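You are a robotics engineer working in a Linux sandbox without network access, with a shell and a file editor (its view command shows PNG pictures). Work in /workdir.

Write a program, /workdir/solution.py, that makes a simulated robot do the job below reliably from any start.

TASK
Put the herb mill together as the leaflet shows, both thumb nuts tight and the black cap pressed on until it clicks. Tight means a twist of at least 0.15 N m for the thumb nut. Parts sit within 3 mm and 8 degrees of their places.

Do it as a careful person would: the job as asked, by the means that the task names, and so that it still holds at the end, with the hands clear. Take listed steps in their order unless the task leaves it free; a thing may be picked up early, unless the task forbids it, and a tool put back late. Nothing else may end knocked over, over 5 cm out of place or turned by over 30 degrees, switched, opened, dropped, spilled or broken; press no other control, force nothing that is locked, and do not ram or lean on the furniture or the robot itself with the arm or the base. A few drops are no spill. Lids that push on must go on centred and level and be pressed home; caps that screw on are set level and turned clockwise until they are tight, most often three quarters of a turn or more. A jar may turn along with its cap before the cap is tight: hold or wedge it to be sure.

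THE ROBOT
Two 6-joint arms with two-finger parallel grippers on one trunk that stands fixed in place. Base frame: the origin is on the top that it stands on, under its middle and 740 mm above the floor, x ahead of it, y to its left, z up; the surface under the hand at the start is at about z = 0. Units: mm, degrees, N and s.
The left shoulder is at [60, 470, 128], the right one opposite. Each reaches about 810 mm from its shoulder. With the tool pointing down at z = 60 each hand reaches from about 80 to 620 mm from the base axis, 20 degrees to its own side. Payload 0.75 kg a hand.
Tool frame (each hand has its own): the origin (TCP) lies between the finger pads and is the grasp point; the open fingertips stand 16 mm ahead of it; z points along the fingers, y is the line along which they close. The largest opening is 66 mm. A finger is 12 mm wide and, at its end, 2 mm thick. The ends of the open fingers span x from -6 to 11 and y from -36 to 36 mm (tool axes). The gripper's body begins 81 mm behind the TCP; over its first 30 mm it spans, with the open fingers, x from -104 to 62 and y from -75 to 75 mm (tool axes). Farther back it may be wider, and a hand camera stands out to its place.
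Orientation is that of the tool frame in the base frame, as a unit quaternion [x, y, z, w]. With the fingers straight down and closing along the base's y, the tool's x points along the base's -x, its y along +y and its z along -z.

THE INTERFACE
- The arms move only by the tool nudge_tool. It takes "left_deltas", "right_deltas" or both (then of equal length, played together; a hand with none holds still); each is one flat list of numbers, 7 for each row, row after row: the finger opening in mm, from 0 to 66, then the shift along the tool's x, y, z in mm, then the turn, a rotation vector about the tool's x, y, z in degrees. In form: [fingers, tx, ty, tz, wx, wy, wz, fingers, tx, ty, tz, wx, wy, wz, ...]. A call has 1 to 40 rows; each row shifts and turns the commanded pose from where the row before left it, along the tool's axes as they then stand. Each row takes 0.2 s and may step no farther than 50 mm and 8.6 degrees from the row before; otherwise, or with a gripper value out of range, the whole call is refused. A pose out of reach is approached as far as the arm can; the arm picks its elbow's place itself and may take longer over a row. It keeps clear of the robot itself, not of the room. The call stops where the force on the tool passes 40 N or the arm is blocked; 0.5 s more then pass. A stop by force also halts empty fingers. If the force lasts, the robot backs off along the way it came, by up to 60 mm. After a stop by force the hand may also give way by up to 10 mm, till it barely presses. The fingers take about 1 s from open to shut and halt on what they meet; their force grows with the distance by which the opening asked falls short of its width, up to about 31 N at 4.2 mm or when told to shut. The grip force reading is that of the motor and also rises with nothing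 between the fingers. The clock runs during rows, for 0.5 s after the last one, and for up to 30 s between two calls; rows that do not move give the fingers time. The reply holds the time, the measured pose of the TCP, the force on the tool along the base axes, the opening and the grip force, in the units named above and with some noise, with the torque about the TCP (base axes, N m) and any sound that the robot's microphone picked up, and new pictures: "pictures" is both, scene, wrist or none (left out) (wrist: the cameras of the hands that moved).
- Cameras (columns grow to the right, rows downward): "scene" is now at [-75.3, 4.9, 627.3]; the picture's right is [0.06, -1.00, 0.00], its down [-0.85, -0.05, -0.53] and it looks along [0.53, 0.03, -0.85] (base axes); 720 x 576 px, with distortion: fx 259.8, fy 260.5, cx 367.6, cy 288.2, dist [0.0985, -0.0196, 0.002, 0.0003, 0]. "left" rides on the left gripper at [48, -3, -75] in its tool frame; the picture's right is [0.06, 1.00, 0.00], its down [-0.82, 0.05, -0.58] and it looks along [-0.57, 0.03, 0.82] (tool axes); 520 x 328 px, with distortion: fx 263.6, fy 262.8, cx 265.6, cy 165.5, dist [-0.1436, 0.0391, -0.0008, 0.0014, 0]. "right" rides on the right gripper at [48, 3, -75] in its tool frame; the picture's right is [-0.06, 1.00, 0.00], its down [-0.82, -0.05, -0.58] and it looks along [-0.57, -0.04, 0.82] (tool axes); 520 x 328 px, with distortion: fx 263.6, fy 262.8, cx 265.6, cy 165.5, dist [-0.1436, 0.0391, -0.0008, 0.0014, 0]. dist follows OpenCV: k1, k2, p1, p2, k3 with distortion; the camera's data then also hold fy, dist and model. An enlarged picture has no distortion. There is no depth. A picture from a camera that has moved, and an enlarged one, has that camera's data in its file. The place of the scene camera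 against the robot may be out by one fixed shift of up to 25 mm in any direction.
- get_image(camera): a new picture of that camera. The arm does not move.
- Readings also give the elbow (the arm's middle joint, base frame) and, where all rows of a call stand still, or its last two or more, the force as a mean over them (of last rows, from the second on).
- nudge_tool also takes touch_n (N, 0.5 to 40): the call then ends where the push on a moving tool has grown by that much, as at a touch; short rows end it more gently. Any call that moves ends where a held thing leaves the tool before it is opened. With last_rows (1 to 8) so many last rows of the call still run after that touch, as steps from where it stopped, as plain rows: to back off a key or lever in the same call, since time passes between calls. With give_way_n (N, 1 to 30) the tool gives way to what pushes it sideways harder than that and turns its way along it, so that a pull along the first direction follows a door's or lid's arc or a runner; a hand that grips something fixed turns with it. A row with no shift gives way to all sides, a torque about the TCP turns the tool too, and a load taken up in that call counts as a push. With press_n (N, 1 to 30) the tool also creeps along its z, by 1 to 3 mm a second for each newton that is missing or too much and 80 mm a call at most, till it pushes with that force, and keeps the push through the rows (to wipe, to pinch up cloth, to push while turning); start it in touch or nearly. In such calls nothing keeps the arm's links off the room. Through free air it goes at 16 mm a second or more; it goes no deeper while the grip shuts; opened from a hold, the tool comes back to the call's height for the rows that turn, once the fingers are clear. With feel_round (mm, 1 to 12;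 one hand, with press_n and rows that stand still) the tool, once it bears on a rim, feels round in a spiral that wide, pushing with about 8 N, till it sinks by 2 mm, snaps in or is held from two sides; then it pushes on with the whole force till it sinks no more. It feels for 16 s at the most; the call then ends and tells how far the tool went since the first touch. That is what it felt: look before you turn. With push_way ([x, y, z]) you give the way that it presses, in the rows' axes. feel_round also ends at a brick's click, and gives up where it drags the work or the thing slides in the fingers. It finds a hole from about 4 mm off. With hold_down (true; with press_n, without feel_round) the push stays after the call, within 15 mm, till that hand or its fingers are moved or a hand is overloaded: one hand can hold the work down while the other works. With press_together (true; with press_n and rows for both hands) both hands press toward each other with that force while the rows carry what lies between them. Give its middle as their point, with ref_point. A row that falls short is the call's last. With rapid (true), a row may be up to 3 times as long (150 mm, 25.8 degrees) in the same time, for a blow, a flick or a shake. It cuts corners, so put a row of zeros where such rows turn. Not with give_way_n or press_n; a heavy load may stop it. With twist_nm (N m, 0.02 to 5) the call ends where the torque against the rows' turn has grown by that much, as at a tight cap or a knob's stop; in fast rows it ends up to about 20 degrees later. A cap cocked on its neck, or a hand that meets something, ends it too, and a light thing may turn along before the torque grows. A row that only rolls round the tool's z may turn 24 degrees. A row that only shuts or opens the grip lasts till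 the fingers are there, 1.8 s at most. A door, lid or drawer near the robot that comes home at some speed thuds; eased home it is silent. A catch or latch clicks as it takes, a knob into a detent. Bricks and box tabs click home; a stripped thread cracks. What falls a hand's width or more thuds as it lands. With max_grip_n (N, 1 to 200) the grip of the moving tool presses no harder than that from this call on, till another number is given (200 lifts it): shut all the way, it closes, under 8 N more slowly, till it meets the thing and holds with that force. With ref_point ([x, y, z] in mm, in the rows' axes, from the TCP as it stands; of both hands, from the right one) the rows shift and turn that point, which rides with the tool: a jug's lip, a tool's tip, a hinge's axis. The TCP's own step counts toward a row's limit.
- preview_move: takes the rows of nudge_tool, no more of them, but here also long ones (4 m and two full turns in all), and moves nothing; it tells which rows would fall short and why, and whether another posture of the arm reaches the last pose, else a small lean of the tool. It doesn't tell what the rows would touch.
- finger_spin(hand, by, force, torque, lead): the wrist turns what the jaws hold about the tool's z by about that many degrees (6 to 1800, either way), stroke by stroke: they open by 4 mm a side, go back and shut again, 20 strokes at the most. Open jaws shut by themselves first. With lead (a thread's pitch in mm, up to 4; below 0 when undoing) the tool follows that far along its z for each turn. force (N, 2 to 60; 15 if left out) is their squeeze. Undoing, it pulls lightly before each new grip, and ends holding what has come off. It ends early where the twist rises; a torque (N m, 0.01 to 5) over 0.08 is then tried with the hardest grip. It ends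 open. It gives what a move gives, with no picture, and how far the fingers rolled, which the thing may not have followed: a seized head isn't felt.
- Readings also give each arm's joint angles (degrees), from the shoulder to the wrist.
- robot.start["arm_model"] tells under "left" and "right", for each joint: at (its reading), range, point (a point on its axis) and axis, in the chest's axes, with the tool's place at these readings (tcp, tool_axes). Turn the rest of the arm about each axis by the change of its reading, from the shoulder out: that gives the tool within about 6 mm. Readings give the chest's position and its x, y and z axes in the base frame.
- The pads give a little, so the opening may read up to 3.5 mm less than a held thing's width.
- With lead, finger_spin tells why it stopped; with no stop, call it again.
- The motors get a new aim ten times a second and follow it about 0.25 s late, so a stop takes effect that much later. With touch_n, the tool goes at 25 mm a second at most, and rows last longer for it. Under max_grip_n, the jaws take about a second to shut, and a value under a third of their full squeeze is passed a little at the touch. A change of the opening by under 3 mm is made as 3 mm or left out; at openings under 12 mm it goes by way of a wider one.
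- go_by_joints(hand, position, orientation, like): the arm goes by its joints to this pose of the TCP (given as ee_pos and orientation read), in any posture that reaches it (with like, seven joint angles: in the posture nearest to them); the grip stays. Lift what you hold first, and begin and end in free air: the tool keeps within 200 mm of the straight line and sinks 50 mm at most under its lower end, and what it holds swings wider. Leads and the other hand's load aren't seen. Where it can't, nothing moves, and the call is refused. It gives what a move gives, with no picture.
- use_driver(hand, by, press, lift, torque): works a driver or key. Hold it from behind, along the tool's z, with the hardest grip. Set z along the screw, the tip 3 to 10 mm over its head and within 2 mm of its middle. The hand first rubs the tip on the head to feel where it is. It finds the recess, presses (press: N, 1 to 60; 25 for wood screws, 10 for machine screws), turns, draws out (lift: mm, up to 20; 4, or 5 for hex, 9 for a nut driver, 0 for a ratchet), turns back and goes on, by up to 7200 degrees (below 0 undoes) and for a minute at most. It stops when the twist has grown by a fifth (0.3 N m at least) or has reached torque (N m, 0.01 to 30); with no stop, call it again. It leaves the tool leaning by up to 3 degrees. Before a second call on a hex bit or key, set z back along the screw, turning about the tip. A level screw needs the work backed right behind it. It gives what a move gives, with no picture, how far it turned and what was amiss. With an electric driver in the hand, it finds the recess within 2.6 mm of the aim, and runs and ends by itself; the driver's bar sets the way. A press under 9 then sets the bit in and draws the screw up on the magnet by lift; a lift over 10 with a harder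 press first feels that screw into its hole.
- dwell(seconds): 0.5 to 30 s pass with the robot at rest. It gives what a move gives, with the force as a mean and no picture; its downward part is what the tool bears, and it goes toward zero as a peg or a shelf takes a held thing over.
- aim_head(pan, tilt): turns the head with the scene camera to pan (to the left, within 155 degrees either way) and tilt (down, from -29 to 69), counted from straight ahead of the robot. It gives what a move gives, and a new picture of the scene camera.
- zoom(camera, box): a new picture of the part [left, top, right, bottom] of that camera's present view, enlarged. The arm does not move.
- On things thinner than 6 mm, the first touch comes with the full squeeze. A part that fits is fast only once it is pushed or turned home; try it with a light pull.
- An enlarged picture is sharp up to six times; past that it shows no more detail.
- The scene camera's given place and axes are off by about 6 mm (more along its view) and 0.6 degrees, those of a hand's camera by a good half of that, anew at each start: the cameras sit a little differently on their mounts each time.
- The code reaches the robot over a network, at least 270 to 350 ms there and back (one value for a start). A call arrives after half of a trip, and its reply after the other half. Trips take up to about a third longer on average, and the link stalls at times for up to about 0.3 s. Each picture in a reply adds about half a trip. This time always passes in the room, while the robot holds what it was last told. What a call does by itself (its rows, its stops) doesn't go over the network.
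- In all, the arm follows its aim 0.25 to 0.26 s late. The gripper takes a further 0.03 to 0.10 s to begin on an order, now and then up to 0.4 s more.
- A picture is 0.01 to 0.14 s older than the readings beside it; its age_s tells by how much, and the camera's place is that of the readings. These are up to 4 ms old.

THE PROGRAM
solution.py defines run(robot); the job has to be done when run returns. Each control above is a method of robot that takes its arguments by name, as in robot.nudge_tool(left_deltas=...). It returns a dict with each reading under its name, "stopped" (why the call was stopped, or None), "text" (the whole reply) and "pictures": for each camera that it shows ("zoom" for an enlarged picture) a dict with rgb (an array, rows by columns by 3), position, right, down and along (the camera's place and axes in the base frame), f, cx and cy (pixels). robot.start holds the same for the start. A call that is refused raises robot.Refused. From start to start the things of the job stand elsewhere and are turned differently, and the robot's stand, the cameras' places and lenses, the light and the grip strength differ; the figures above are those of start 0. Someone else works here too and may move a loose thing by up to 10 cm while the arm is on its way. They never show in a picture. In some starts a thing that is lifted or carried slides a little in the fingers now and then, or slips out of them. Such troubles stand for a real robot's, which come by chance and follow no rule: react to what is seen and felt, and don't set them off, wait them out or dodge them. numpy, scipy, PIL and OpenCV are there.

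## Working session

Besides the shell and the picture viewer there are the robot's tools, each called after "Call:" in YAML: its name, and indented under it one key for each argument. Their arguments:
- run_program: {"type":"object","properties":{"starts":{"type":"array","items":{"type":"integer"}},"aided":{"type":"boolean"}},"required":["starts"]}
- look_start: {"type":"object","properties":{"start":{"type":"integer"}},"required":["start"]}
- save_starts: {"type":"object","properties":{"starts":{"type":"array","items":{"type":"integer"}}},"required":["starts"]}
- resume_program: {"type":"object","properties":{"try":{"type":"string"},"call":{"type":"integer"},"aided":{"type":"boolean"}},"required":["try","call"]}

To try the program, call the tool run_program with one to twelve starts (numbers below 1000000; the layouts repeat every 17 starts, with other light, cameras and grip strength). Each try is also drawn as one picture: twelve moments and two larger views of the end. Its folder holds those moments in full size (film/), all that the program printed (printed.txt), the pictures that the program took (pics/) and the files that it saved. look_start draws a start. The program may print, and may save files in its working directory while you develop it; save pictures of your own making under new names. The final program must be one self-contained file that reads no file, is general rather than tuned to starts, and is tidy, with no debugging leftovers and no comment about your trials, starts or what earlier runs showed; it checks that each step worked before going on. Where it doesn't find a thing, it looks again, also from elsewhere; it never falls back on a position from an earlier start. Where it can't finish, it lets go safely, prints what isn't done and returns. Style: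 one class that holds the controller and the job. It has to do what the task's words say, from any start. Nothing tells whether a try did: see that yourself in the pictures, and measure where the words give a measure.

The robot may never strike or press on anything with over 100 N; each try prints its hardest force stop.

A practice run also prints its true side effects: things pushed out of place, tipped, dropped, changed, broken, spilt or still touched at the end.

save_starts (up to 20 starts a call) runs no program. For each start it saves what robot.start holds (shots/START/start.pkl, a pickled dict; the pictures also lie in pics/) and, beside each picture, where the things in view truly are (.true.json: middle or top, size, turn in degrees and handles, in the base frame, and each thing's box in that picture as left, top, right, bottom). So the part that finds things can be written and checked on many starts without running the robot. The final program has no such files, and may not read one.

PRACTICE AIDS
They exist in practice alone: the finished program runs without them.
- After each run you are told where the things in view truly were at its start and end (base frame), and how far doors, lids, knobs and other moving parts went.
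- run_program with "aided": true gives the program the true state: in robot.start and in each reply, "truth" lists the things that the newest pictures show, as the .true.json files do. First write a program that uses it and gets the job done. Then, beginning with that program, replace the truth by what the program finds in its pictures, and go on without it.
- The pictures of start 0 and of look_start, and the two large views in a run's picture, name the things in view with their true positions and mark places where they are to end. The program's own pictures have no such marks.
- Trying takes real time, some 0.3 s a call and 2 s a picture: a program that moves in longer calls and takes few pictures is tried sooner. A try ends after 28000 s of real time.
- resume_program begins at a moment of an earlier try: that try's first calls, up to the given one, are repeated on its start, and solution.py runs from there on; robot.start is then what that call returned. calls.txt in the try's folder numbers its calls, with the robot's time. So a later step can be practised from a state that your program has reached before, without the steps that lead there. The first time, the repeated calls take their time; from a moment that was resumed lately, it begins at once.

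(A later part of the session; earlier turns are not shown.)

```bash
cd /workdir; cut -c1-210 runs/070_start93/log.txt
```

```text
restored 064_start93/st/cap
PLAN box right cost 57.3 lean 14 to [  61. -287.    0.] w 58 [array([ 68.,  18., 105.,  14.,  61.,  65.]), array([ 65.,   7., 122., -19.,  53., -74.])]
 #3 inspect box q 0.98/0.72 [ -48.1 -180.    -1.8] t0.4 y176.3 | true [ -49. -178.    0.] t0 y176
 #5 inspect box q 0.97/0.68 [ -48.1 -179.8   -0.1] t0.5 y176.2 | true [ -49. -178.    0.] t0 y176
 #6 settle t1345 tool [ -30.2 -181.4   33.1] F [0.6 0.1 2.3] Mz -0.05 w 65.9 lag [ 0.3 -0.4 -0.1  0.4 -0.2 -0.4]
 #9 regard box q 0.93/0.69 [ -49.5 -182.5   21. ] t1.1 y175.8 | true [ -51. -180.   21.] t1 y176
 #9 regard box q 0.93/0.69 [ -49.5 -182.5   21. ] t1.1 y175.8 | true [ -51. -180.   21.] t1 y176
 #11 regard box q 0.92/0.69 [  59.6 -287.2   22.3] t0.6 y-30.1 | true [  62. -287.   25.] t0 y-30
 #11 regard box q 0.92/0.69 [  59.5 -287.3   22.3] t0.7 y-30.1 | true [  62. -287.   25.] t0 y-30
 #12 bring t1362 [  60.6 -287.7   -2.8] t0.2 y-30.2 F [0.2 0.1 1.8] Mz 0.00 w 56.9 lag [-0.  -0.4 -0.  -0.3 -0.2  0.4]
 #14 let_go t1367 tool [  34.8 -277.    72.3] F [ 0.1 -0.6 -2.1] Mz -0.01 w 65.9 lag [ 0.1 -1.2 -1.3  0.2  0.5 -0.3]
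 #15 inspect box q 0.98/0.71 [  61.2 -288.1   -3.5] t0.2 y-30.1 | true [  63. -287.    0.] t0 y-30
PLAN box left cost 56.1 lean 42 to [-92.   8.  17.] w 8.2 [array([ 68.,  63.,  30.,  33.,  62., 116.]), array([ 76.,  -2., 138.,  71.,  23.,  92.])]
 #19 inspect box q 0.89/0.70 [  63.1 -285.8   -2.8] t0.1 y-30.4 | true [  63. -287.    0.] t0 y-30
 #21 inspect box q 0.86/0.65 [  62.8 -285.8    0.3] t0.4 y-30.4 | true [  63. -287.    0.] t0 y-30
 #23 settle t1390 tool [  40.2 -262.9   43.5] F [ 4.5 -8.6  2.5] Mz -0.03 w 19.9 lag [-0.  -1.2 -1.5 -0.   0.6  0.2]
 #26 regard box q 0.84/0.68 [  62.3 -284.7   26.5] t0.6 y-30.1 | true [  62. -287.   27.] t0 y-30
 #26 regard box q 0.84/0.68 [  62.3 -284.8   26.4] t0.5 y-30.0 | true [  62. -287.   27.] t0 y-30
 #28 orient q 0.62 [ 0.12 -0.77  0.35 -0.15 -0.08 -0.17]
 #29 bring t1406 [-121.8   17.3   33. ] t19.9 y-18.9 F [-0.1 -0.1  1.8] Mz -0.04 w 7.0 lag [-0.3  0.1 -0.3  0.6  0.1 -0.9]
 #30 bring t1407 [-116.5   14.6   28. ] t17.6 y-17.1 F [ 1.  -3.5 -1.2] Mz -0.01 w 7.0 lag [-0.  -1.  -0.2  0.2  0.  -0.3]
 #31 orient q 0.66 [ 0.17 -0.34 -0.03 -0.05 -0.14 -0.15]
 #32 regard box q 0.84/0.67 [-116.3   14.    27.6] t17.5 y-17.2 | true [-111.   12.   14.] t18 y-17
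 #32 regard box q 0.84/0.67 [-116.3   14.    27.6] t17.5 y-17.2 | true [-111.   12.   14.] t18 y-17
 #32 settle t1407 [-116.3   14.    27.6] t17.5 y-17.2 F [ 1.  -3.5 -1.2] Mz -0.01 w 7.0 lag [-0.  -1.  -0.2  0.2  0.  -0.3]
 #33 descend t1411 [-117.4   16.    22. ] t17.8 y-17.2 F [-0.3  1.5  2.9] Mz 0.00 w 7.0 lag [-0.1  0.3 -0.3  0.2  0.1 -0.1]
 #41 push 1.2 tip [-117.6    9.4   52.5] F [-3.8, 0.4, 0.9] q [ 76.  -1. 139.  73.  23.  91.]
 #50 push 1.2 tip [-105.8    4.3   46.1] F [-2.8, 3.1, 2.7] q [ 76.  -0. 139.  77.  19.  87.]
 #54 let_go t1441 tool [-91.4  42.1  92.9] F [ 0.7 -3.7 -1.4] Mz -0.05 w 19.9 lag [-0.2 -0.9 -0.   0.3 -0.2 -0.1]
 #57 orient q 0.71 [ 0.15  0.13  0.71  0.08  0.07 -0.06]
 #57 push_home box q 0.60/0.24 [-78.    6.   11.8] t5.8 y-7.2 | true [-77.   3.   8.] t0 y-5
 #59 settle t1456 tool [-162.    49.9   52.5] F [-0.3 -0.7 -1.2] Mz -0.05 w 65.9 lag [-0.1 -0.3 -0.6  0.3  0.2 -0.1]
 #68 push 1.2 tip [-108.5   40.2   28. ] F [-1.4, 0.1, 3.3] q [ 75.  -1. 139.  52.  23.  47.]
 #72 let_go t1476 tool [-105.8   68.5   80. ] F [ 1.1 -3.9 -1.9] Mz -0.01 w 65.9 lag [-0.2 -0.6 -0.1  0.5 -0.1 -0.2]
 #75 orient q 0.78 [ 0.81 -2.52  0.21  0.21  0.08  0.03]
 #75 search_slot box q 0.91/0.55 [-52.9   1.    7.1] t0.2 y-2.7 | true [-53.   1.   8.] t0 y-3
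 #75 search_slot box q 0.91/0.55 [-52.9   1.    7.1] t0.2 y-2.7 | true [-53.   1.   8.] t0 y-3
 #75 search_slot box q 0.92/0.55 [-52.9   1.1   7. ] t0.3 y-2.5 | true [-53.   1.   8.] t0 y-3
 #75 search_slot box q 0.92/0.55 [-52.9   1.1   7. ] t0.3 y-2.5 | true [-53.   1.   8.] t0 y-3
 #75 search_slot box q 0.91/0.55 [-52.9   1.1   6.9] t0.3 y-2.3 | true [-53.   1.   8.] t0 y-3
 #75 search_slot box q 0.64/0.50 [-44.4   0.6   7.1] t0.5 y-2.8 | true [-53.   1.   8.] t0 y-3
PRINT Attempt 1 to fit box failed: the box is not home.
=== checkpoint trouble75 call 75 clock 1484.2 cpu 21
 #76 orient q 0.79 [ 0.79 -2.51  0.28  0.21  0.08  0.04]
 #76 search_slot box q 0.92/0.55 [-52.9   1.    7.1] t0.2 y-2.6 | true [-53.   1.   8.] t0 y-3
 #76 search_slot box q 0.92/0.55 [-52.9   1.    7.1] t0.2 y-2.6 | true [-53.   1.   8.] t0 y-3
 #76 search_slot box q 0.91/0.55 [-52.9   1.1   7. ] t0.3 y-2.5 | true [-53.   1.   8.] t0 y-3
 #76 search_slot box q 0.91/0.55 [-52.9   1.1   7. ] t0.3 y-2.5 | true [-53.   1.   8.] t0 y-3
 #76 search_slot box q 0.91/0.55 [-52.9   1.1   6.9] t0.3 y-2.3 | true [-53.   1.   8.] t0 y-3
 #76 search_slot box q 0.63/0.50 [-44.4   0.6   7.1] t0.4 y-2.8 | true [-53.   1.   8.] t0 y-3
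STOCK {'spindle rest': '[  69.1 -159.7    0. ] t0.1 y90.0', 'box': '[-52.8   1.1   7.1] t0.2 y-2.5'} missing []
=== checkpoint stock82 call 82 clock 1484.2 cpu 28
 #85 orient q 0.76 [-1.06 -1.77  1.28  0.2  -0.09 -0.06]
 #85 push_home box q 0.90/0.35 [-53.2   0.9   7.3] t0.2 y-2.7 | true [-53.   1.   8.] t0 y-3
 #86 settle t1515 tool [-130.5   39.2   32.5] F [-0.4  2.8  1.8] Mz 0.00 w 65.9 lag [ 0.  -0.1 -0.6  0.7  0.1 -1.1]
 #92 push 1.2 tip [-107.5   31.9   17.4] F [-1.5, 0.9, 3.6] q [ 76.   1. 138.  55.  21.  44.]
 #96 let_go t1531 tool [-108.3   61.9   68.9] F [ 1.7 -3.8 -1.5] Mz -0.04 w 65.9 lag [-0.5 -0.8 -0.2  0.2  0.3 -0.3]
 #99 orient q 0.80 [ 0.87 -2.53  0.25  0.22  0.09  0.03]
 #99 search_slot box q 0.88/0.45 [-35.4   0.5   6.9] t0.4 y-1.5 | true [-36.   0.   8.] t0 y-2
 #99 search_slot box q 0.89/0.45 [-35.4   0.5   7. ] t0.3 y-1.5 | true [-36.   0.   8.] t0 y-2
 #99 search_slot box q 0.91/0.45 [-35.4   0.3   7.1] t0.3 y-1.9 | true [-36.   0.   8.] t0 y-2
 #99 search_slot box q 0.91/0.45 [-35.4   0.3   7. ] t0.3 y-1.9 | true [-36.   0.   8.] t0 y-2
 #99 search_slot box q 0.87/0.45 [-35.3   0.7   6.8] t0.5 y-1.2 | true [-36.   0.   8.] t0 y-2
 #99 search_slot box q 0.88/0.45 [-35.4   0.7   6.9] t0.4 y-1.2 | true [-36.   0.   8.] t0 y-2
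 #102 orient q 0.68 [-2.11 -1.23  1.47  0.18 -0.2   0.04]
 #102 push_home box q 0.85/0.34 [-35.8   0.2   8.1] t0.5 y-1.3 | true [-36.   0.   8.] t0 y-2
 #104 settle t1560 tool [-100.6   40.3   32.6] F [-0.1  1.6  2. ] Mz 0.00 w 65.9 lag [ 0.1  0.1 -0.5  0.7 -0.4 -1.1]
 #110 push 1.2 tip [-66.4  32.2  17.5] F [-5.7, 7.0, 7.0] q [ 77.   1. 135.  19.  16.  38.]
 #111 push 1.2 tip [-66.   31.7  17.5] F [-7.2, 8.8, 14.2] q [ 77.   1. 135.  19.  16.  36.]
 #112 push 2.4 tip [-61.3  30.4  17.9] F [-5.8, 4.3, 7.5] q [ 76.   1. 135.  19.  15.  37.]
 #113 push 2.4 tip [-61.3  31.4  17.8] F [-11.1, 6.9, 18.1] q [ 78.   1. 136.  13.  13.  39.]
 #114 push 3.6 tip [-60.2  30.8  18. ] F [-9.1, 9.1, 11.7] q [ 77.   1. 136.  17.  14.  37.]
 #115 push 3.6 tip [-60.1  31.5  17.8] F [-13.9, 8.2, 17.6] q [ 77.   1. 136.  15.  13.  37.]
 #116 push 4.8 tip [-58.9  31.   18. ] F [-10.3, 7.3, 10.4] q [ 77.   1. 136.  17.  13.  36.]
 #117 push 4.8 tip [-58.6  31.8  17.7] F [-15.1, 9.9, 18.1] q [ 77.   1. 137.  16.  12.  36.]
 #118 push 6.0 tip [-58.5  31.5  17.9] F [-16.4, 10.5, 12.6] q [ 77.   1. 136.  15.  13.  37.]
 #122 let_go t1587 tool [-71.3  55.   71.3] F [-0.2 -2.  -1.4] Mz 0.02 w 65.9 lag [ 0.2 -1.2 -0.3  0.  -0.3 -0. ]
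 #125 orient q 0.80 [ 0.73 -2.4   0.32  0.2   0.08  0.04]
 #125 search_slot box q 0.76/0.29 [-14.2  -0.9   7. ] t0.4 y-0.1 | true [-14.  -1.   8.] t0 y0
 #125 search_slot box q 0.77/0.27 [-13.7   1.1   7. ] t0.3 y2.3 | true [-14.  -1.   8.] t0 y0
 #125 search_slot box q 0.78/0.27 [-13.9  -1.9   7. ] t0.3 y-1.6 | true [-14.  -1.   8.] t0 y0
 #125 search_slot box q 0.50/0.30 [-17.2   1.7   7. ] t0.5 y3.8 | true [-14.  -1.   8.] t0 y0
 #125 search_slot box q 0.52/0.30 [-18.   -1.2   7. ] t0.3 y0.4 | true [-14.  -1.   8.] t0 y0
 #125 search_slot box q 0.49/0.30 [-16.9  -3.6   7. ] t0.4 y-4.0 | true [-14.  -1.   8.] t0 y0
=== checkpoint box call 125 clock 1595.6 cpu 46
PRINT FITTED
 #126 orient q 0.74 [ 0.72 -1.99  0.1   0.17  0.07  0.04]
 #126 crank_offset crank q 0.70/0.82 [  0.   -0.8 149.5] t1.0 y-91.4 | true [ -0.  -1. 147.] t2 y-91
```

View /workdir/runs/070_start93/film.png

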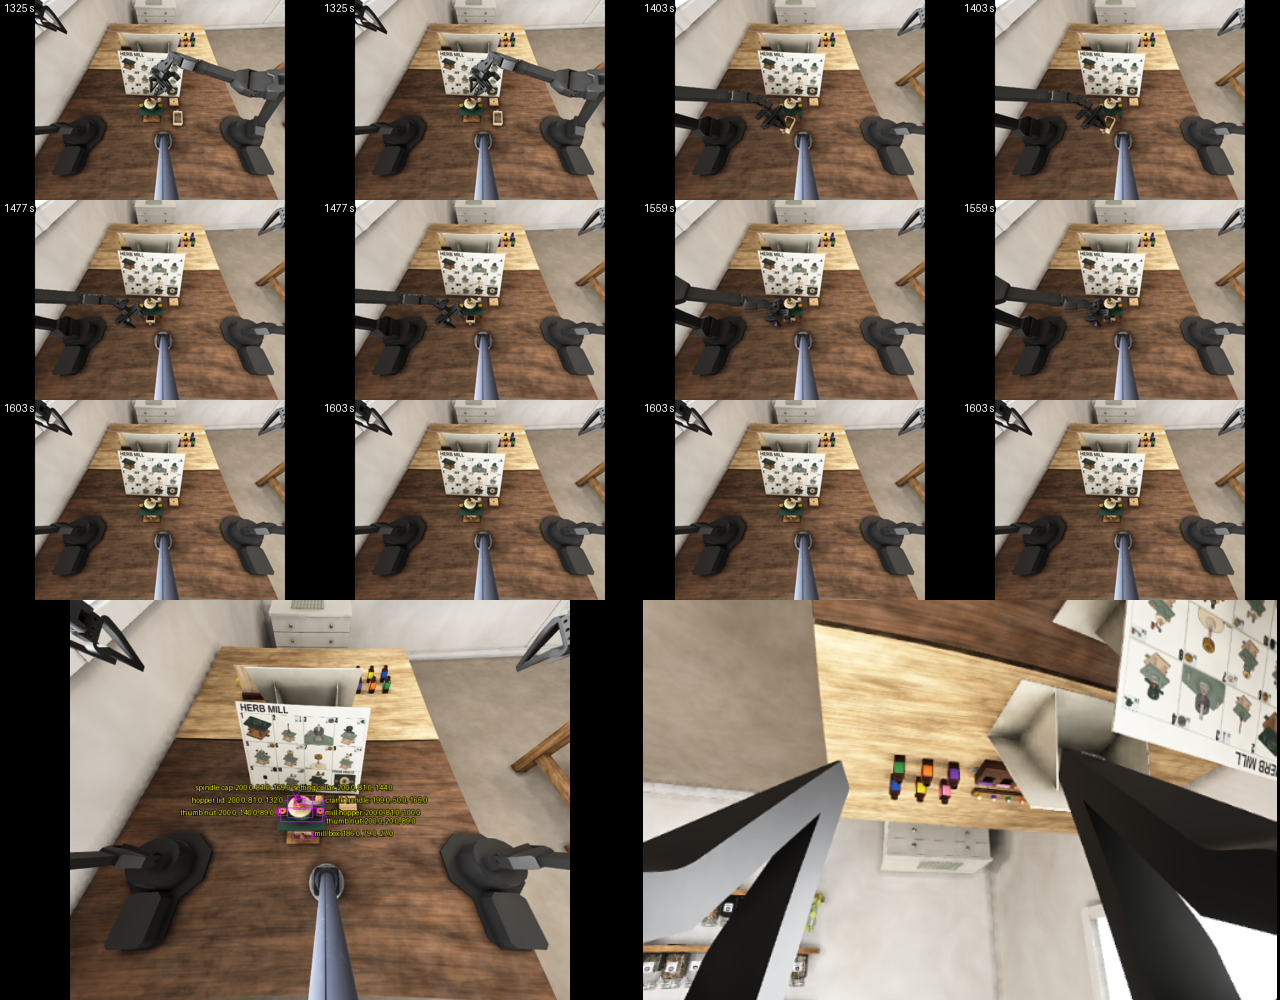

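```bash
cd /workdir; for r in 064_start110 064_start144; do echo "=== $r"; cat runs/$r/printed.txt | cut -c1-160; grep -n "checkpoint" runs/$r/log.txt | cut -c1-100 | head -20; done; cat dev/src/80_job.py
```

```text
=== 064_start110
Attempt 1 to fit the second nut failed: the second nut slipped out of the fingers.
Attempt 2 to fit the second nut failed: the second nut is nowhere to be seen.
Attempt 3 to fit the second nut failed: no clear way for the right arm.
Attempt 4 to fit the second nut failed: the second nut is not where it was.
Attempt 5 to fit the second nut failed: the second nut is nowhere to be seen.
Attempt 6 to fit the second nut failed: the second nut is nowhere to be seen.
Giving up: it was not possible to fit the second nut. Parts not fitted: second nut, lid, collar, crank, cap, box.
2:=== checkpoint ready call 48 clock 102.6 cpu 21
20:=== checkpoint spindle call 76 clock 152.8 cpu 24
44:=== checkpoint ring call 108 clock 214.2 cpu 27
71:=== checkpoint hopper call 134 clock 269.4 cpu 30
229:=== checkpoint first_nut call 283 clock 602.9 cpu 38
260:=== checkpoint trouble326 call 326 clock 709.2 cpu 47
283:=== checkpoint stock443 call 443 clock 1029.5 cpu 116
285:=== checkpoint trouble443 call 443 clock 1029.5 cpu 116
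307:=== checkpoint stock473 call 473 clock 1106.3 cpu 135
310:=== checkpoint trouble474 call 474 clock 1125.1 cpu 152
313:=== checkpoint stock503 call 503 clock 1202.0 cpu 172
317:=== checkpoint trouble507 call 507 clock 1233.2 cpu 188
339:=== checkpoint stock617 call 617 clock 1558.4 cpu 255
341:=== checkpoint trouble617 call 617 clock 1558.4 cpu 255
363:=== checkpoint stock728 call 728 clock 1887.8 cpu 316
=== 064_start144
Attempt 1 to fit the first nut failed: the first nut does not sit right on its stud.
Attempt 2 to fit the first nut failed: no hand can bring the first nut to its place.
Attempt 3 to fit the first nut failed: no hand can bring the first nut to its place.
Attempt 4 to fit the first nut failed: no hand can bring the first nut to its place.
Giving up: it was not possible to fit the first nut. Parts not fitted: first nut, second nut, lid, collar, crank, cap, box.
2:=== checkpoint ready call 82 clock 199.4 cpu 27
20:=== checkpoint spindle call 109 clock 244.0 cpu 29
44:=== checkpoint ring call 144 clock 307.4 cpu 32
71:=== checkpoint hopper call 180 clock 375.8 cpu 36
91:=== checkpoint trouble207 call 207 clock 423.1 cpu 38
121:=== checkpoint stock220 call 220 clock 450.3 cpu 46
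123:=== checkpoint trouble220 call 220 clock 450.3 cpu 166
152:=== checkpoint stock232 call 232 clock 505.3 cpu 178
154:=== checkpoint trouble232 call 232 clock 505.3 cpu 291
183:=== checkpoint stock243 call 243 clock 557.7 cpu 301

    # ------------------------------------------------------ the thumb nuts

    def roll(self, arm, rows, **options):
        """Play rows of finger opening, shift along the fingers and roll about them. Returns why it stopped."""
        for opening, shift, angle in rows:
            arm.opening, arm.aim = opening, arm.aim @ upright(UP * shift, angle)
        return self.nudge(arm, np.ravel([(opening, 0, 0, shift, 0, 0, angle) for opening, shift, angle in rows]),
                          **options)

    def start_thread(self, arm, seat):
        """Set the held nut on the middle of its stud and give it a first turn."""
        top = raised(seat, SEATS["nut"][1][0]) @ upright([0, 0, 0], STROKE / 2)
        for _ in range(4):
            self.line_up(arm, raised(top, 2))
            self.descend(arm, top[2, 3] - 0.5, 3)
            if norm((self.load(arm) - top)[:2, 3]) < 2:
                self.roll(arm, [(0, 0, STROKE / 4)] * 4)
                self.things[arm.held.name], arm.held = Record(kind="nut", pose=top), None
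                return
        raise Trouble(f"the {arm.held.name} could not be set on its stud")

    def straddle(self, arm, name, seat, grasp, stroke=STROKE):
        """Hold the open fingers round the nut, ready for a stroke. Returns its height above the seat."""
        self.set_fingers(arm, grasp.width + 6)
        view = self.orient(arm)
        others = view.screens + [(self.assembly(), HOME)]
        found = max((refine(view, "nut", raised(seat, rise), others, (0.7, 0.7, 8, 2, 2, 0), (9, 7, 5, 4, 3, 2, 1.5))
                     for rise in (-3, 0, 3, 6)), key=lambda trial: trial.quality)
        self.things[name].pose, height = found.pose, found.pose[2, 3] - seat[2, 3]
        askew = slant(found.pose) > 6 or norm((found.pose - seat)[:2, 3]) > 1.2
        if found.quality < 0.55 or askew or not -2.5 < height < 9.5:
            raise Trouble(f"the {name} does not sit right on its stud")
        self.settle(arm, raised(seat, height + 0.5) @ upright([0, 0, 0], stroke / 2) @ grasp.pose, UP * 12, 1.5, 1.2)
        self.follow(arm, [arm.q], free=False)
        return height

    def run_down(self, arm, name, seat, grasp):
        """Turn the nut down in short strokes, with a light grip that slips once it is seated."""
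        back, forth = ([(opening, 0, 0)] + [(opening, 0, way * STROKE / 2)] * 2 + [(opening, 0, 0)]
                       for opening, way in ((grasp.width + 6, -1), (grasp.width - 2.4, 1)))
        pressing = [(0, 0, 0), (0, 4, 0), (0, 0, STROKE / 2), (0, 0, STROKE / 2), (0, -4, 0)]
        heights = [np.inf] * 6
        while True:
            height = self.straddle(arm, name, seat, grasp)
            if height < 0.5 or height < 1.5 and height > heights[-2] - 0.4:
                return
            if height > heights[-6] - 0.5:
                raise Trouble(f"the {name} does not run down its stud")
            heights.append(height)
            stroke = pressing if height > 5.6 else forth
            self.roll(arm, stroke + (back + stroke) * 3)
            if 1.3 < height <= 5.6:
                self.roll(arm, (back + stroke) * 5)

    def tighten(self, arm, name, seat, grasp):
        """Turn the nut slowly with the full grip until it has twice withstood the twist."""
        withstood = 0
        for _ in range(24):
            self.straddle(arm, name, seat, grasp, 24)
            stopped = self.roll(arm, [(0, 0, 0)] * 2 + [(0, 0, 3)] * 8, twist_nm=TWIST)
            withstood = withstood + 1 if "torque" in (stopped or "") else 0
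            if stopped:
                self.set_fingers(arm, grasp.width + 6)
                self.take_up_aim(arm)
            if withstood == 2:
                return
        raise Trouble(f"the {name} does not get tight")

    def screw_on(self, name):
        """Set a nut on a free stud, and turn it tight.

        One that sits on a stud already is left there, unless it is still high up and would not go down.
        """
        choices, pose = [grasp for grasp in grasps("nut") if slant(grasp.pose) > 179], self.things[name].pose
        near = [seat for seat in self.seats(name)
                if norm((pose - seat.pose)[:3, 3]) < (5 if self.balked else 10) and slant(pose) < 9]
        self.balked = False
        if near:
            plan = self.holds(name, near, choices)[0]
            arm, seat, grasp = plan.arm, plan.seat.pose, plan.grasp
            self.things[name].pose = raised(seat, np.clip(pose[2, 3] - seat[2, 3], 2, 6))
            self.approach(name, plan)
        else:
            arm, seat = self.carry_over(name, choices)
            grasp = arm.held.grasp
            self.start_thread(arm, seat)
        self.balked = True
        self.run_down(arm, name, seat, grasp)
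        self.balked = False
        self.tighten(arm, name, seat, grasp)
        self.let_go(arm, grasp.width + 6)
        self.confirm(arm, name, seat)
```

```bash
cd /workdir; sed -n 72,122p runs/064_start144/log.txt | cut -c1-190; echo ======; sed -n 245,322p runs/064_start110/log.txt | cut -c1-190 | grep -v "orient q"
```

```text
PLAN first nut right cost 8.6 lean 0 to [  0. -60.  82.] w 23.2 [array([ 44.,   0., 133.,  -2.,  45.,  -0.]), array([ 75.,  33.,  65.,  -2.,  81., -14.])]
 #184 inspect nut q 0.95/1.00 [  68.5 -361.5   -3.1] t0.1 y45.0 
 #186 inspect nut q 0.86/1.00 [  68.6 -360.9   -0.1] t0.2 y45.0 
 #188 settle t394 tool [  68.5 -361.3   19.2] F [-1.3 -1.5 -1.2] Mz 0.02 w 37.2 lag [ 0.1 -1.3 -0.6 -0.   0.2  0.1]
 #191 regard nut q 0.72/1.00 [  71.2 -358.6   27.5] t0.6 y45.0 
 #191 regard nut q 0.73/1.00 [  71.1 -358.6   27.6] t0.8 y44.9 
 #193 orient q 0.88 [-0.15  0.35  1.48 -0.17 -0.19  0.09]
 #194 bring t407 [  0.8 -61.3  91.3] t0.1 y110.0 F [-0.1  0.9  1.5] Mz -0.05 w 22.8 lag [-0.3 -0.5 -0.7  0.1  0.7 -0.3]
 #195 orient q 0.88 [ 0.61  0.03 -0.18 -0.25  0.22 -0.3 ]
 #196 regard nut q 0.81/1.00 [  1.3 -61.7  91. ] t0.6 y109.6 
 #196 regard nut q 0.83/1.00 [  1.3 -61.6  91. ] t0.5 y109.6 
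 #203 settle t416 [ -1.4 -60.2  92.6] t1.3 y109.9 F [1.9 7.2 0.2] Mz -0.03 w 22.8 lag [-0.2 -2.3 -0.4  0.   0.3  0. ]
 #204 descend t419 [ -0.4 -61.3  89.7] t1.2 y109.7 F [ 0.5 -0.5  7.7] Mz -0.01 w 22.6 lag [-0.   0.1 -0.5 -0.   0.6  0. ]
 #207 orient q 0.88 [-1.3   0.07  0.19  0.03 -0.19  0.2 ]
 #207 straddle nut q 0.39/1.00 [  0.1 -60.1  75.9] t0.3 y90.0 
 #207 straddle nut q 0.35/1.00 [  0.1 -60.1  83.2] t0.3 y90.0 
 #207 straddle nut q 0.38/1.00 [  0.2 -60.2  84.2] t0.4 y90.0 
 #207 straddle nut q 0.33/1.00 [  0.3 -60.1  87.8] t0.6 y90.0 
PRINT Attempt 1 to fit the first nut failed: the first nut does not sit right on its stud.
=== checkpoint trouble207 call 207 clock 423.1 cpu 38
 #209 let_go t428 tool [ -1.8 -63.1 152.7] F [-0.6  1.  -1.7] Mz 0.00 w 29.6 lag [-0.4 -1.9 -1.7 -0.1  0.8 -0.1]
 #211 orient q 0.83 [ 0.1   3.44  0.82 -0.28  0.03 -0.1 ]
 #211 search_mill nut q 0.33/1.00 [-2.6 57.  82.3] t1.2 y0.0 
 #211 search_mill nut q 0.30/1.00 [-0.2 57.1 83.4] t1.4 y-0.0 
 #211 search_mill nut q 0.30/1.00 [-1.6 56.8 86.3] t1.7 y0.0 
 #211 search_mill nut q 0.31/1.00 [ -2.9 -63.6  82.1] t1.0 y-0.0 
 #211 search_mill nut q 0.27/1.00 [ -1.4 -63.7  82.1] t1.5 y0.0 
 #211 search_mill nut q 0.28/1.00 [ -3.  -63.7  85. ] t1.4 y0.0 
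 #211 search_mill nut q 0.44/0.96 [ -2.1 -59.7  81.9] t10.3 y0.1 
 #211 search_mill nut q 0.41/0.97 [ -2.3 -59.   81.7] t9.7 y-0.2 
 #211 search_mill nut q 0.44/0.97 [ -2.6 -58.4  81.5] t9.4 y-0.3 
 #211 search_mill nut q 0.41/0.96 [ -2.1 -60.3  81.9] t11.0 y0.2 
 #211 search_mill nut q 0.45/0.97 [ -2.3 -59.   81.8] t9.7 y-0.2 
 #211 search_mill nut q 0.39/0.97 [-1.8 59.2 82.5] t11.1 y-0.4 
 #211 search_mill nut q 0.38/0.95 [  1.1 -59.4  82.7] t20.9 y-0.1 
 #211 search_mill nut q 0.40/0.97 [ -0.4 -59.4  85.7] t20.8 y-0.0 
 #211 search_mill nut q 0.41/0.96 [ -1.5 -59.8  83.2] t16.0 y-0.0 
 #211 search_mill nut q 0.40/0.96 [ -1.4 -61.1  82.1] t16.8 y1.1 
 #211 search_mill nut q 0.42/0.96 [-1.8 60.  83.8] t17.4 y-1.2 
 #211 search_mill nut q 0.36/0.96 [ -1.1 -57.   82.4] t17.2 y-1.1 
 #211 search_mill nut q 0.34/1.00 [ -2.8 -58.5  96.2] t178.8 y180.0 
 #211 search_mill nut q 0.33/0.99 [ -2.7 -59.2  96.2] t176.9 y180.0 
 #211 search_mill nut q 0.29/1.00 [ -3.1 -63.2  95.9] t178.3 y-180.0 
 #211 search_mill nut q 0.32/0.99 [-3.6 58.6 95.4] t175.8 y179.9 
 #211 search_mill nut q 0.38/1.00 [-2.8 55.7 95.5] t173.6 y179.9 
 #211 search_mill nut q 0.24/1.00 [-3.2 60.6 96.1] t178.9 y180.0 
 #217 FOUND first nut by head q 0.88/1.00 [-68.2 -70.4  14. ] t180.0 y-180.0 
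 #220 FOUND first nut by hand q 0.83/1.00 [-68.8 -70.4  14. ] t179.3 y-180.0 
STOCK {'box': '[ -49.4 -178.     0. ] t0.2 y176.0', 'lid': '[-110.3  166.8    0. ] t0.1 y-0.0', 'spindle rest': '[  69.3 -159.8    0. ] t0.1 y90.0', 'crank': '[  39.3 -291.1    0. ] t0.0 y55
=== checkpoint stock220 call 220 clock 450.3 cpu 46
PRINT Attempt 2 to fit the first nut failed: no hand can bring the first nut to its place.
======
 #307 regard nut q 0.88/0.99 [ 137.6 -275.4   25.1] t0.7 y134.8 
 #307 regard nut q 0.87/0.99 [ 137.5 -275.3   25. ] t0.7 y134.8 
 #309 regard nut q 0.93/0.96 [ 79.1 -93.8  24.2] t0.4 y104.7 
 #309 regard nut q 0.92/0.96 [ 79.  -93.6  24.1] t0.5 y104.7 
 #310 bring t668 [ 79.  -95.8  -0.7] t0.3 y105.1 F [-2.  -2.8  4.5] Mz -0.03 w 22.3 lag [-0.2 -0.1  0.   0.1 -0.4 -0.2]
 #312 let_go t673 tool [  84.  -111.1   61.9] F [-0.2  1.3 -3. ] Mz 0.01 w 37.4 lag [-0.1 -2.1 -0.6 -0.3 -0.3  0.7]
 #313 inspect nut q 0.94/1.00 [ 78.9 -95.3  -1.1] t0.3 y105.0 
PLAN second nut left cost 5.8 lean 0 to [ 0. 60. 82.] w 23.2 [array([68., 42., 65., -4., 70., 21.]), array([ 70.,   5., 109.,  -4.,  64., -22.])]
 #317 inspect nut q 0.92/1.00 [ 80.  -94.9  -1.1] t0.2 y-45.0 
 #319 inspect nut q 0.87/1.00 [ 80.1 -95.3   0. ] t0.3 y-45.0 
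 #322 settle t695 tool [ 79.7 -95.2  19.7] F [-1.   4.2 -1.1] Mz 0.05 w 37.4 lag [-0.1 -1.5 -0.5 -0.1 -0.3 -0.4]
 #325 regard nut q 0.89/1.00 [ 80.7 -97.   24.9] t0.7 y-45.0 
 #325 regard nut q 0.90/1.00 [ 80.7 -97.1  24.8] t1.0 y-45.0 
  #326 nudge_tool heard: thud | stopped in row 40 (left hand): the held thing left the tool; the commanded pose is now the measured one
PRINT Attempt 1 to fit the second nut failed: the second nut slipped out of the fingers.
=== checkpoint trouble326 call 326 clock 709.2 cpu 47
 #329 search_mill nut q 0.37/1.00 [-3.  56.4 81.6] t2.2 y-0.0 
 #329 search_mill nut q 0.28/1.00 [-0.3 57.3 81.9] t0.9 y-0.0 
 #329 search_mill nut q 0.31/1.00 [-1.6 56.8 84.9] t1.7 y0.0 
 #329 search_mill nut q 0.40/0.97 [-1.9 57.2 82. ] t9.8 y-0.4 
 #329 search_mill nut q 0.38/0.98 [-1.9 56.8 82. ] t8.5 y-0.1 
 #329 search_mill nut q 0.41/0.98 [-2.3 57.7 82. ] t9.7 y-0.3 
 #329 search_mill nut q 0.41/1.00 [-2.  56.  81.9] t8.6 y0.1 
 #329 search_mill nut q 0.38/0.98 [-2.2 56.6 83.1] t9.2 y-0.1 
 #329 search_mill nut q 0.38/0.97 [-2.3 57.2 83.2] t10.2 y-0.4 
 #329 search_mill nut q 0.36/0.97 [-1.7 58.8 82.5] t17.7 y-1.4 
 #329 search_mill nut q 0.37/0.97 [ 0.4 58.1 82.4] t18.8 y-1.4 
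 #329 search_mill nut q 0.36/0.97 [-1.3 58.  83.7] t16.9 y-1.1 
 #329 search_mill nut q 0.37/0.96 [-1.7 60.1 82.4] t18.4 y-1.4 
 #329 search_mill nut q 0.37/0.97 [-2.1 59.  83.7] t18.2 y-1.5 
 #329 search_mill nut q 0.35/0.96 [-1.5 57.9 84.9] t17.8 y-1.2 
 #329 search_mill nut q 0.46/1.00 [-2.9 56.3 95.7] t174.6 y179.9 
 #329 search_mill nut q 0.36/1.00 [-3.1 56.5 97.2] t178.1 y-180.0 
 #329 search_mill nut q 0.32/1.00 [-2.8 58.1 95.9] t178.5 y-180.0 
 #351 FOUND second nut by hand q 0.73/0.80 [ 123.2 -134.4   11.6] t88.2 y-4.2 
 #374 FOUND second nut by hand q 0.72/1.00 [ 7.3 76.4  0. ] t0.3 y0.0 
STOCK {'box': '[ -48.6 -176.5    0. ] t0.0 y176.1', 'lid': '[-109.2  165.3    0. ] t0.1 y-0.0', 'spindle rest': '[  70.5 -158.3    0. ] t0.1 y89.8', 'crank': '[  40.7 -288.9    0. ] t0.1 y55
=== checkpoint stock443 call 443 clock 1029.5 cpu 116
PRINT Attempt 2 to fit the second nut failed: the second nut is nowhere to be seen.
=== checkpoint trouble443 call 443 clock 1029.5 cpu 116
 #445 search_mill nut q 0.39/1.00 [-3.  56.4 81.7] t2.2 y-0.0 
 #445 search_mill nut q 0.32/1.00 [-0.3 57.2 81.8] t0.4 y-0.0 
 #445 search_mill nut q 0.33/1.00 [-1.7 56.9 84.7] t1.4 y0.0 
 #445 search_mill nut q 0.41/0.97 [-1.9 57.3 82.1] t9.8 y-0.3 
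 #445 search_mill nut q 0.40/0.98 [-1.9 56.7 82. ] t8.6 y-0.2 
 #445 search_mill nut q 0.41/0.98 [-2.3 57.8 82.1] t9.7 y-0.2 
 #445 search_mill nut q 0.38/1.00 [-2.  56.1 81.9] t8.2 y0.1 
 #445 search_mill nut q 0.40/0.98 [-2.2 56.5 83.1] t9.2 y-0.2 
 #445 search_mill nut q 0.41/1.00 [-2.5 55.4 81.7] t8.2 y0.2 
 #445 search_mill nut q 0.41/0.97 [-1.7 59.  82.6] t17.3 y-1.5 
 #445 search_mill nut q 0.40/0.97 [-0.2 58.2 81.9] t17.5 y-1.2 
 #445 search_mill nut q 0.42/0.97 [-1.3 57.9 83.5] t17.1 y-1.1 
 #445 search_mill nut q 0.41/0.97 [-2.  58.8 83.7] t18.0 y-1.6 
 #445 search_mill nut q 0.40/0.96 [-1.6 59.9 82.3] t18.7 y-1.3 
 #445 search_mill nut q 0.39/0.96 [-1.6 57.8 84.8] t18.0 y-1.2 
 #445 search_mill nut q 0.44/1.00 [-3.1 56.2 95.5] t175.0 y179.9 
 #445 search_mill nut q 0.38/1.00 [-3.  56.5 97.2] t177.7 y-180.0 
 #445 search_mill nut q 0.31/1.00 [-2.7 57.8 95.8] t177.6 y180.0 
 #473 FOUND second nut by hand q 0.79/0.97 [ 136.6 -214.5   33.6] t89.1 y91.1 
STOCK {'box': '[ -48.6 -176.5    0. ] t0.0 y176.1', 'lid': '[-109.2  165.3    0. ] t0.2 y-0.0', 'spindle rest': '[  70.5 -158.3    0. ] t0.2 y89.8', 'crank': '[  40.7 -288.9    0. ] t0.1 y55
=== checkpoint stock473 call 473 clock 1106.3 cpu 135
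PLAN second nut right cost 34.3 lean 116 to [  19. -246.   12.] w 23.2 [array([ 32.,  38.,  84.,  43.,  86., 117.]), array([ 53.,   1., 138.,  46.,  22., 135.])]
PRINT Attempt 3 to fit the second nut failed: no clear way for the right arm.
=== checkpoint trouble474 call 474 clock 1125.1 cpu 152
 #503 FOUND second nut by hand q 0.79/1.00 [ 116.7 -136.    33.6] t89.0 y-3.2 
STOCK {'box': '[ -48.5 -176.5    0. ] t0.1 y176.1', 'lid': '[-109.2  165.3    0. ] t0.3 y-0.0', 'spindle rest': '[  70.6 -158.3    0. ] t0.3 y89.8', 'crank': '[  40.7 -288.9    0. ] t0.1 y55
=== checkpoint stock503 call 503 clock 1202.0 cpu 172
PLAN second nut left cost 26.1 lean 116 to [139. 264.  12.] w 23.2 [array([ 73.,  36.,  76., -32.,  45., -92.]), array([ 14.,  16., 115.,  18.,  69.,  65.])]
 #507 inspect nut q 0.28/1.00 [ 118.5 -147.2   33.9] t88.8 y95.2 
PRINT Attempt 4 to fit the second nut failed: the second nut is not where it was.
=== checkpoint trouble507 call 507 clock 1233.2 cpu 188
 #509 let_go t1238 tool [  82.9 -106.1  121.5] F [ 0.8 -6.2 -1.6] Mz 0.01 w 37.6 lag [ 0.1 -2.1 -0.1  0.3 -0.3 -0.7]
 #512 search_mill nut q 0.39/1.00 [-3.  56.2 81.6] t3.0 y-0.0 
 #512 search_mill nut q 0.38/1.00 [-0.4 57.4 81.9] t0.4 y-0.0 
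 #512 search_mill nut q 0.36/1.00 [-1.8 56.9 84.7] t1.1 y-0.0 
```

```bash
cd /workdir/dev; cat src/60_finding.py
```

```text
    # ------------------------------------------------------ finding parts

    def survey(self, fallen=False):
        """Find the leaflet and the loose parts, if need be the fallen ones too, with the head's camera."""
        for arm in self.arms:
            self.park(arm)
        if "leaflet" not in self.things:
            self.find_leaflet()
        corners = [(x, y * side, z) for x, y in ((-50, 340), (170, 520), (640, 520))
                   for side in (1, -1) for z in (0, 70)]
        tiles = self.panorama(None, carry(self.base, corners), 3, 2)
        fine = mosaic(tiles, 1000)
        for name in self.loose():
            if self.things[name].pose[2, 3] < 45 and not self.recognise(fine, name, 4):
                del self.things[name]
        self.search(mosaic(tiles, 450), fine, self.base[:2, 3] + [-40, -520], self.base[:2, 3] + [620, 520], fallen)

    def find_leaflet(self):
        close = self.look(None, block(100, 380, -330, 380, 0, 270).reshape(-1, 3), 0)
        headings = [upright([0, 0, 0], yaw) for yaw in range(-24, 25, 4)]
        rough = candidates(mosaic([close], 200), "leaflet", np.array([170, -180]), np.array([400, 220]), headings, 6)
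        found = max((refine(close, "leaflet", pose, [], (15, 15, 1, 0.2, 0.2, 5), (14, 10, 7, 5, 3, 2))
                     for pose in rough), key=lambda trial: trial.quality)
        if found.quality < 0.6:
            raise Trouble("the leaflet's stand was not found, so the hands cannot keep clear of it")
        self.things["leaflet"] = found

    def loose(self):
        return [name for name in self.things if name in KIND and name not in self.fitted]

    def missing(self):
        held = [arm.held.name for arm in self.arms if arm.held]
        return [name for name in KIND if name not in self.things and name not in held]

    def recognise(self, view, name, reach):
        """Whether a thing shows at about its known place; the place is updated."""
        thing = self.things[name]
        others = self.in_the_way(view, thing.pose[:3, 3], [name])
        found = refine(view, thing.kind, polish(view, thing.kind, thing.pose, reach, 3, others).pose, others,
                       reaches=(3, 2, 2, 1.5))
        if found.share > 0.4 and found.quality > LIKENESS[thing.kind] - 0.05:
            thing.pose = raised(found.pose, (thing.pose - found.pose)[2, 3])
        return found.share < 0.4 or found.quality > LIKENESS[thing.kind] - 0.05

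    def search(self, coarse, fine, low, high, fallen, level=0.0, slack=0.0):
        """Look for all that is missing at a level between two corners, in two scales of one picture."""
        cover(coarse, carry(self.base, TRUNK[TRUNK[:, 2] < 170]), 12)
        for shape, pose in fine.screens:
            cover(coarse, carry(pose, surface(shape, 2)), 2)
        for thing in self.things.values():
            cover(coarse, carry(thing.pose, CLOUDS[thing.kind]), SPACING[thing.kind])
        by_hand = bool(fine.screens)
        spread = (6, 6, 2.5 if by_hand else 0.6, *[3 if by_hand and fallen else 0.3] * 2, 6)
        for name in self.missing():
            kind, found, room = KIND[name], [], self.surroundings()
            for stance in stances(kind) if fallen and name in ORDER else [HOME]:
                rough = []
                poses = [upright(UP * level, yaw) @ stance for yaw in range(0, period(kind, stance) or 1, 12)]
                for pose in candidates(coarse, kind, low, high, poses, 16):
                    pose = pose if level else self.grounded(pose, fine.pose[:3, 3])
                    rough.append(polish(fine, kind, pose, 6, 8, self.in_the_way(fine, pose[:3, 3])))
                for start in sorted(rough, key=lambda trial: -trial.score)[:5]:
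                    others = self.in_the_way(fine, start.pose[:3, 3])
                    trial = refine(fine, kind, start.pose, others, spread,
                                   (7, 5, 3, 2, 2, 1.5) if by_hand else (3, 2, 2, 1.5))
                    seen, trial.pose = trial.pose, raised(trial.pose, (start.pose - trial.pose)[2, 3])
                    cloud = carry(trial.pose, CLOUDS[kind])
                    inside = (room.tree.query(cloud)[0] < 3) & (cloud[:, 2] > cloud[:, 2].min() + 3.5)
                    if inside.mean() < 0.12:
                        trial.evidence = evidence(fine, kind, seen, others)
                        if stance is HOME or trial.evidence > EVIDENCE[kind]:
                            found.append(trial)
            if self.decide(name, found, slack):
                cover(coarse, carry(self.things[name].pose, CLOUDS[kind]), SPACING[kind])

    def decide(self, name, trials, slack=0.0):
        """Take a part to be where a fit is good, in the pose with most evidence there. Returns whether there is one.

        A fit may fall short of the part's usual likeness by the slack.
        """
        def good(trial, allowed):
            doubts = sum(norm(trial.pose[:3, 3] - place) < 8 for place in self.vacant)
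            return trial.share > 0.45 and trial.quality > LIKENESS[trial.kind] + 0.08 * doubts - allowed

        middle = CLOUDS[KIND[name]].mean(0)
        rivals = [trial for trial, sure in product(trials, trials) if good(sure, slack) and good(trial, slack + 0.08)
                  and norm(carry(trial.pose, middle) - carry(sure.pose, middle)) < 6]
        if rivals:
            self.things[name] = max(rivals, key=lambda trial: trial.evidence)
        return bool(rivals)

    @staticmethod
    def grounded(pose, eye):
        """The pose, moved toward the eye up onto the mill's foot if it stands there."""
        higher = frame((eye - pose[:3, 3]) * FLOOR / eye[2]) @ pose
        return higher if -78 < higher[0, 3] < 56 and abs(higher[1, 3]) < 56 else pose

    def search_mill(self, name):
        """Look for a part in its place on the mill and over it; it may be askew there, or upside down."""
        self.things.pop(name, None)
        kind, view = KIND[name], self.orient(None)
        others, middle, found = [(self.assembly(), HOME)], frame(UP * CLOUDS[kind][:, 2].max() / 2), []
        shifts = np.concatenate([grid(3, 1.5) + UP * rise for rise in np.arange(0, SEATS[kind][1][0] + 3, 1.5)])
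        places = np.unique([seat.pose[:3, 3] for seat in self.seats(name)], axis=0)
        for tilt in (0, 9, 18, 180):
            rough, ways = [], range(0, 360 if tilt % 180 else 1, 30)
            for place, way, yaw in product(places, ways, range(0, PERIOD.get(kind, 1), 8)):
                axes = turn(turn(UP * way) @ LEFT * tilt) @ turn(UP * yaw)
                pose = frame(place) @ middle @ frame(axes=axes) @ inverse(middle)
                scores = sweep(view, view.pose, SHAPES[kind], pose, shifts, 2, others, 150)
                rough += [(scores[k], frame(shifts[k]) @ pose) for k in np.argsort(-scores)[:3]]
            found += [refine(view, kind, pose, others, (1.5, 1.5, 2, 5, 5, 5))
                      for _, pose in sorted(rough, key=lambda trial: -trial[0])[:6]]
        for trial in found:
            trial.evidence = evidence(view, kind, trial.pose, others)
        self.decide(name, found)

    def search_slot(self, name):
        """Look how deep the box is in its slot, if it is there."""
        view, others = self.orient(None, carry(slot(-10), CLOUDS["box"])), [(self.assembly(), HOME)]
        rough, shifts = [], grid(3, 1)
        for depth, yaw in product(range(-8, 89, 6), (-4, 0, 4)):
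            pose = slot(depth) @ upright([0, 0, 0], yaw)
            scores = sweep(view, view.pose, SHAPES["box"], pose, shifts, 2, others, 150)
            rough.append((scores.max(), frame(shifts[scores.argmax()]) @ pose))
        found = max((refine(view, "box", pose, others, (2, 1.5, 1, 1, 2, 2)) for _, pose in
                     sorted(rough, key=lambda trial: -trial[0])[:6]), key=lambda trial: trial.quality)
        self.things.pop(name, None)
        if found.quality > 0.68:
            self.things[name] = found

    def search_by_hand(self, point, reach, fallen, slack):
        """Look for all that is missing round a point, at its level, with a hand's camera. Returns whether it could."""
        def blind(q):
            eye = (self.tool(arm, q) @ arm.mount)[:3, 3]
            spots = point + grid(reach, reach / 4) + UP * 8
            unseen = hidden(self.assembly(), eye, spots) | hidden(SHAPES["leaflet"], *(
                carry(inverse(self.things["leaflet"].pose), p) for p in (eye, spots)))
            steep = unit(eye - point)[2] > 0.92     # from straight above, a part looks much the same either way up
            stale = sum(norm(point - place) < 25 and unit(eye - point) @ way > 0.87 for place, way in self.glances)
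            return unseen.mean() + 0.03 * strain(q) + 0.1 * steep + 0.25 * stale

        for arm in self.arms[::1 if point[1] >= 0 else -1]:
            postures = [q for q in self.vantages(arm, point, 150 + 1.5 * max(reach, 60), (-30, -15, 0, 15, 30), 25)
                        if self.tool(arm, q)[2, 3] > point[2] + 125]
            if postures:
                self.park(self.other(arm))
                self.set_fingers(arm, 66)
                self.travel(arm, min(postures, key=blind))
                view = self.look(arm, point + grid(reach, reach), 15)
                self.glances.append((point, unit(view.pose[:3, 3] - point)))
                self.search(mosaic([view], 190), view, point[:2] - reach, point[:2] + reach, fallen, point[2], slack)
                return True
        return False

    def examine(self, name):
        """Look from close by at a part on the table, if need be from two sides, to tell for sure how it lies."""
        thing = self.things.pop(name)
        cloud = carry(thing.pose, CLOUDS[thing.kind])
        middle = cloud.mean(0) * [1, 1, 0]
        reach = 15 + norm(cloud[:, :2] - middle[:2]).max()
        for slack in (0.04, 0.12):
            if cloud[:, 2].min() > 12 or not self.search_by_hand(middle, reach, True, slack):
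                self.things[name] = thing
            if name in self.things:
                return
        self.vacant.append(thing.pose[:3, 3])

    def find_all(self, fallen=False):
        """Look for the missing parts with the hands' cameras: round the mill first, then all over the table."""
        near = [((100, 50, 0), 100), ((100, -50, 0), 100), ((0, 110, 0), 100), ((0, -110, 0), 100)]
        if fallen:
            near += [((0, y, PLATE), 52) for y in (40, -40)]
            near += [(carry(thing.pose, UP * REST_TOP), 60) for thing in self.things.values() if thing.kind == "rest"]
        far = [(np.r_[self.base[:2, 3] + (x, y), 0], 100)
               for x in (380, 220, 530, 60) for y in (100, -100, 280, -280, 440, -440)]
        for spots in (near, far):
            for spot, reach in sorted(spots, key=lambda entry: norm(entry[0] - self.last_held)):
                sought = [name for name in self.missing() if name in ORDER]
                if sought:
                    self.search_by_hand(np.array(spot, float), reach, fallen, 0.03 * fallen)
                for name in sought:
                    if fallen and name in self.things:
                        self.examine(name)
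```

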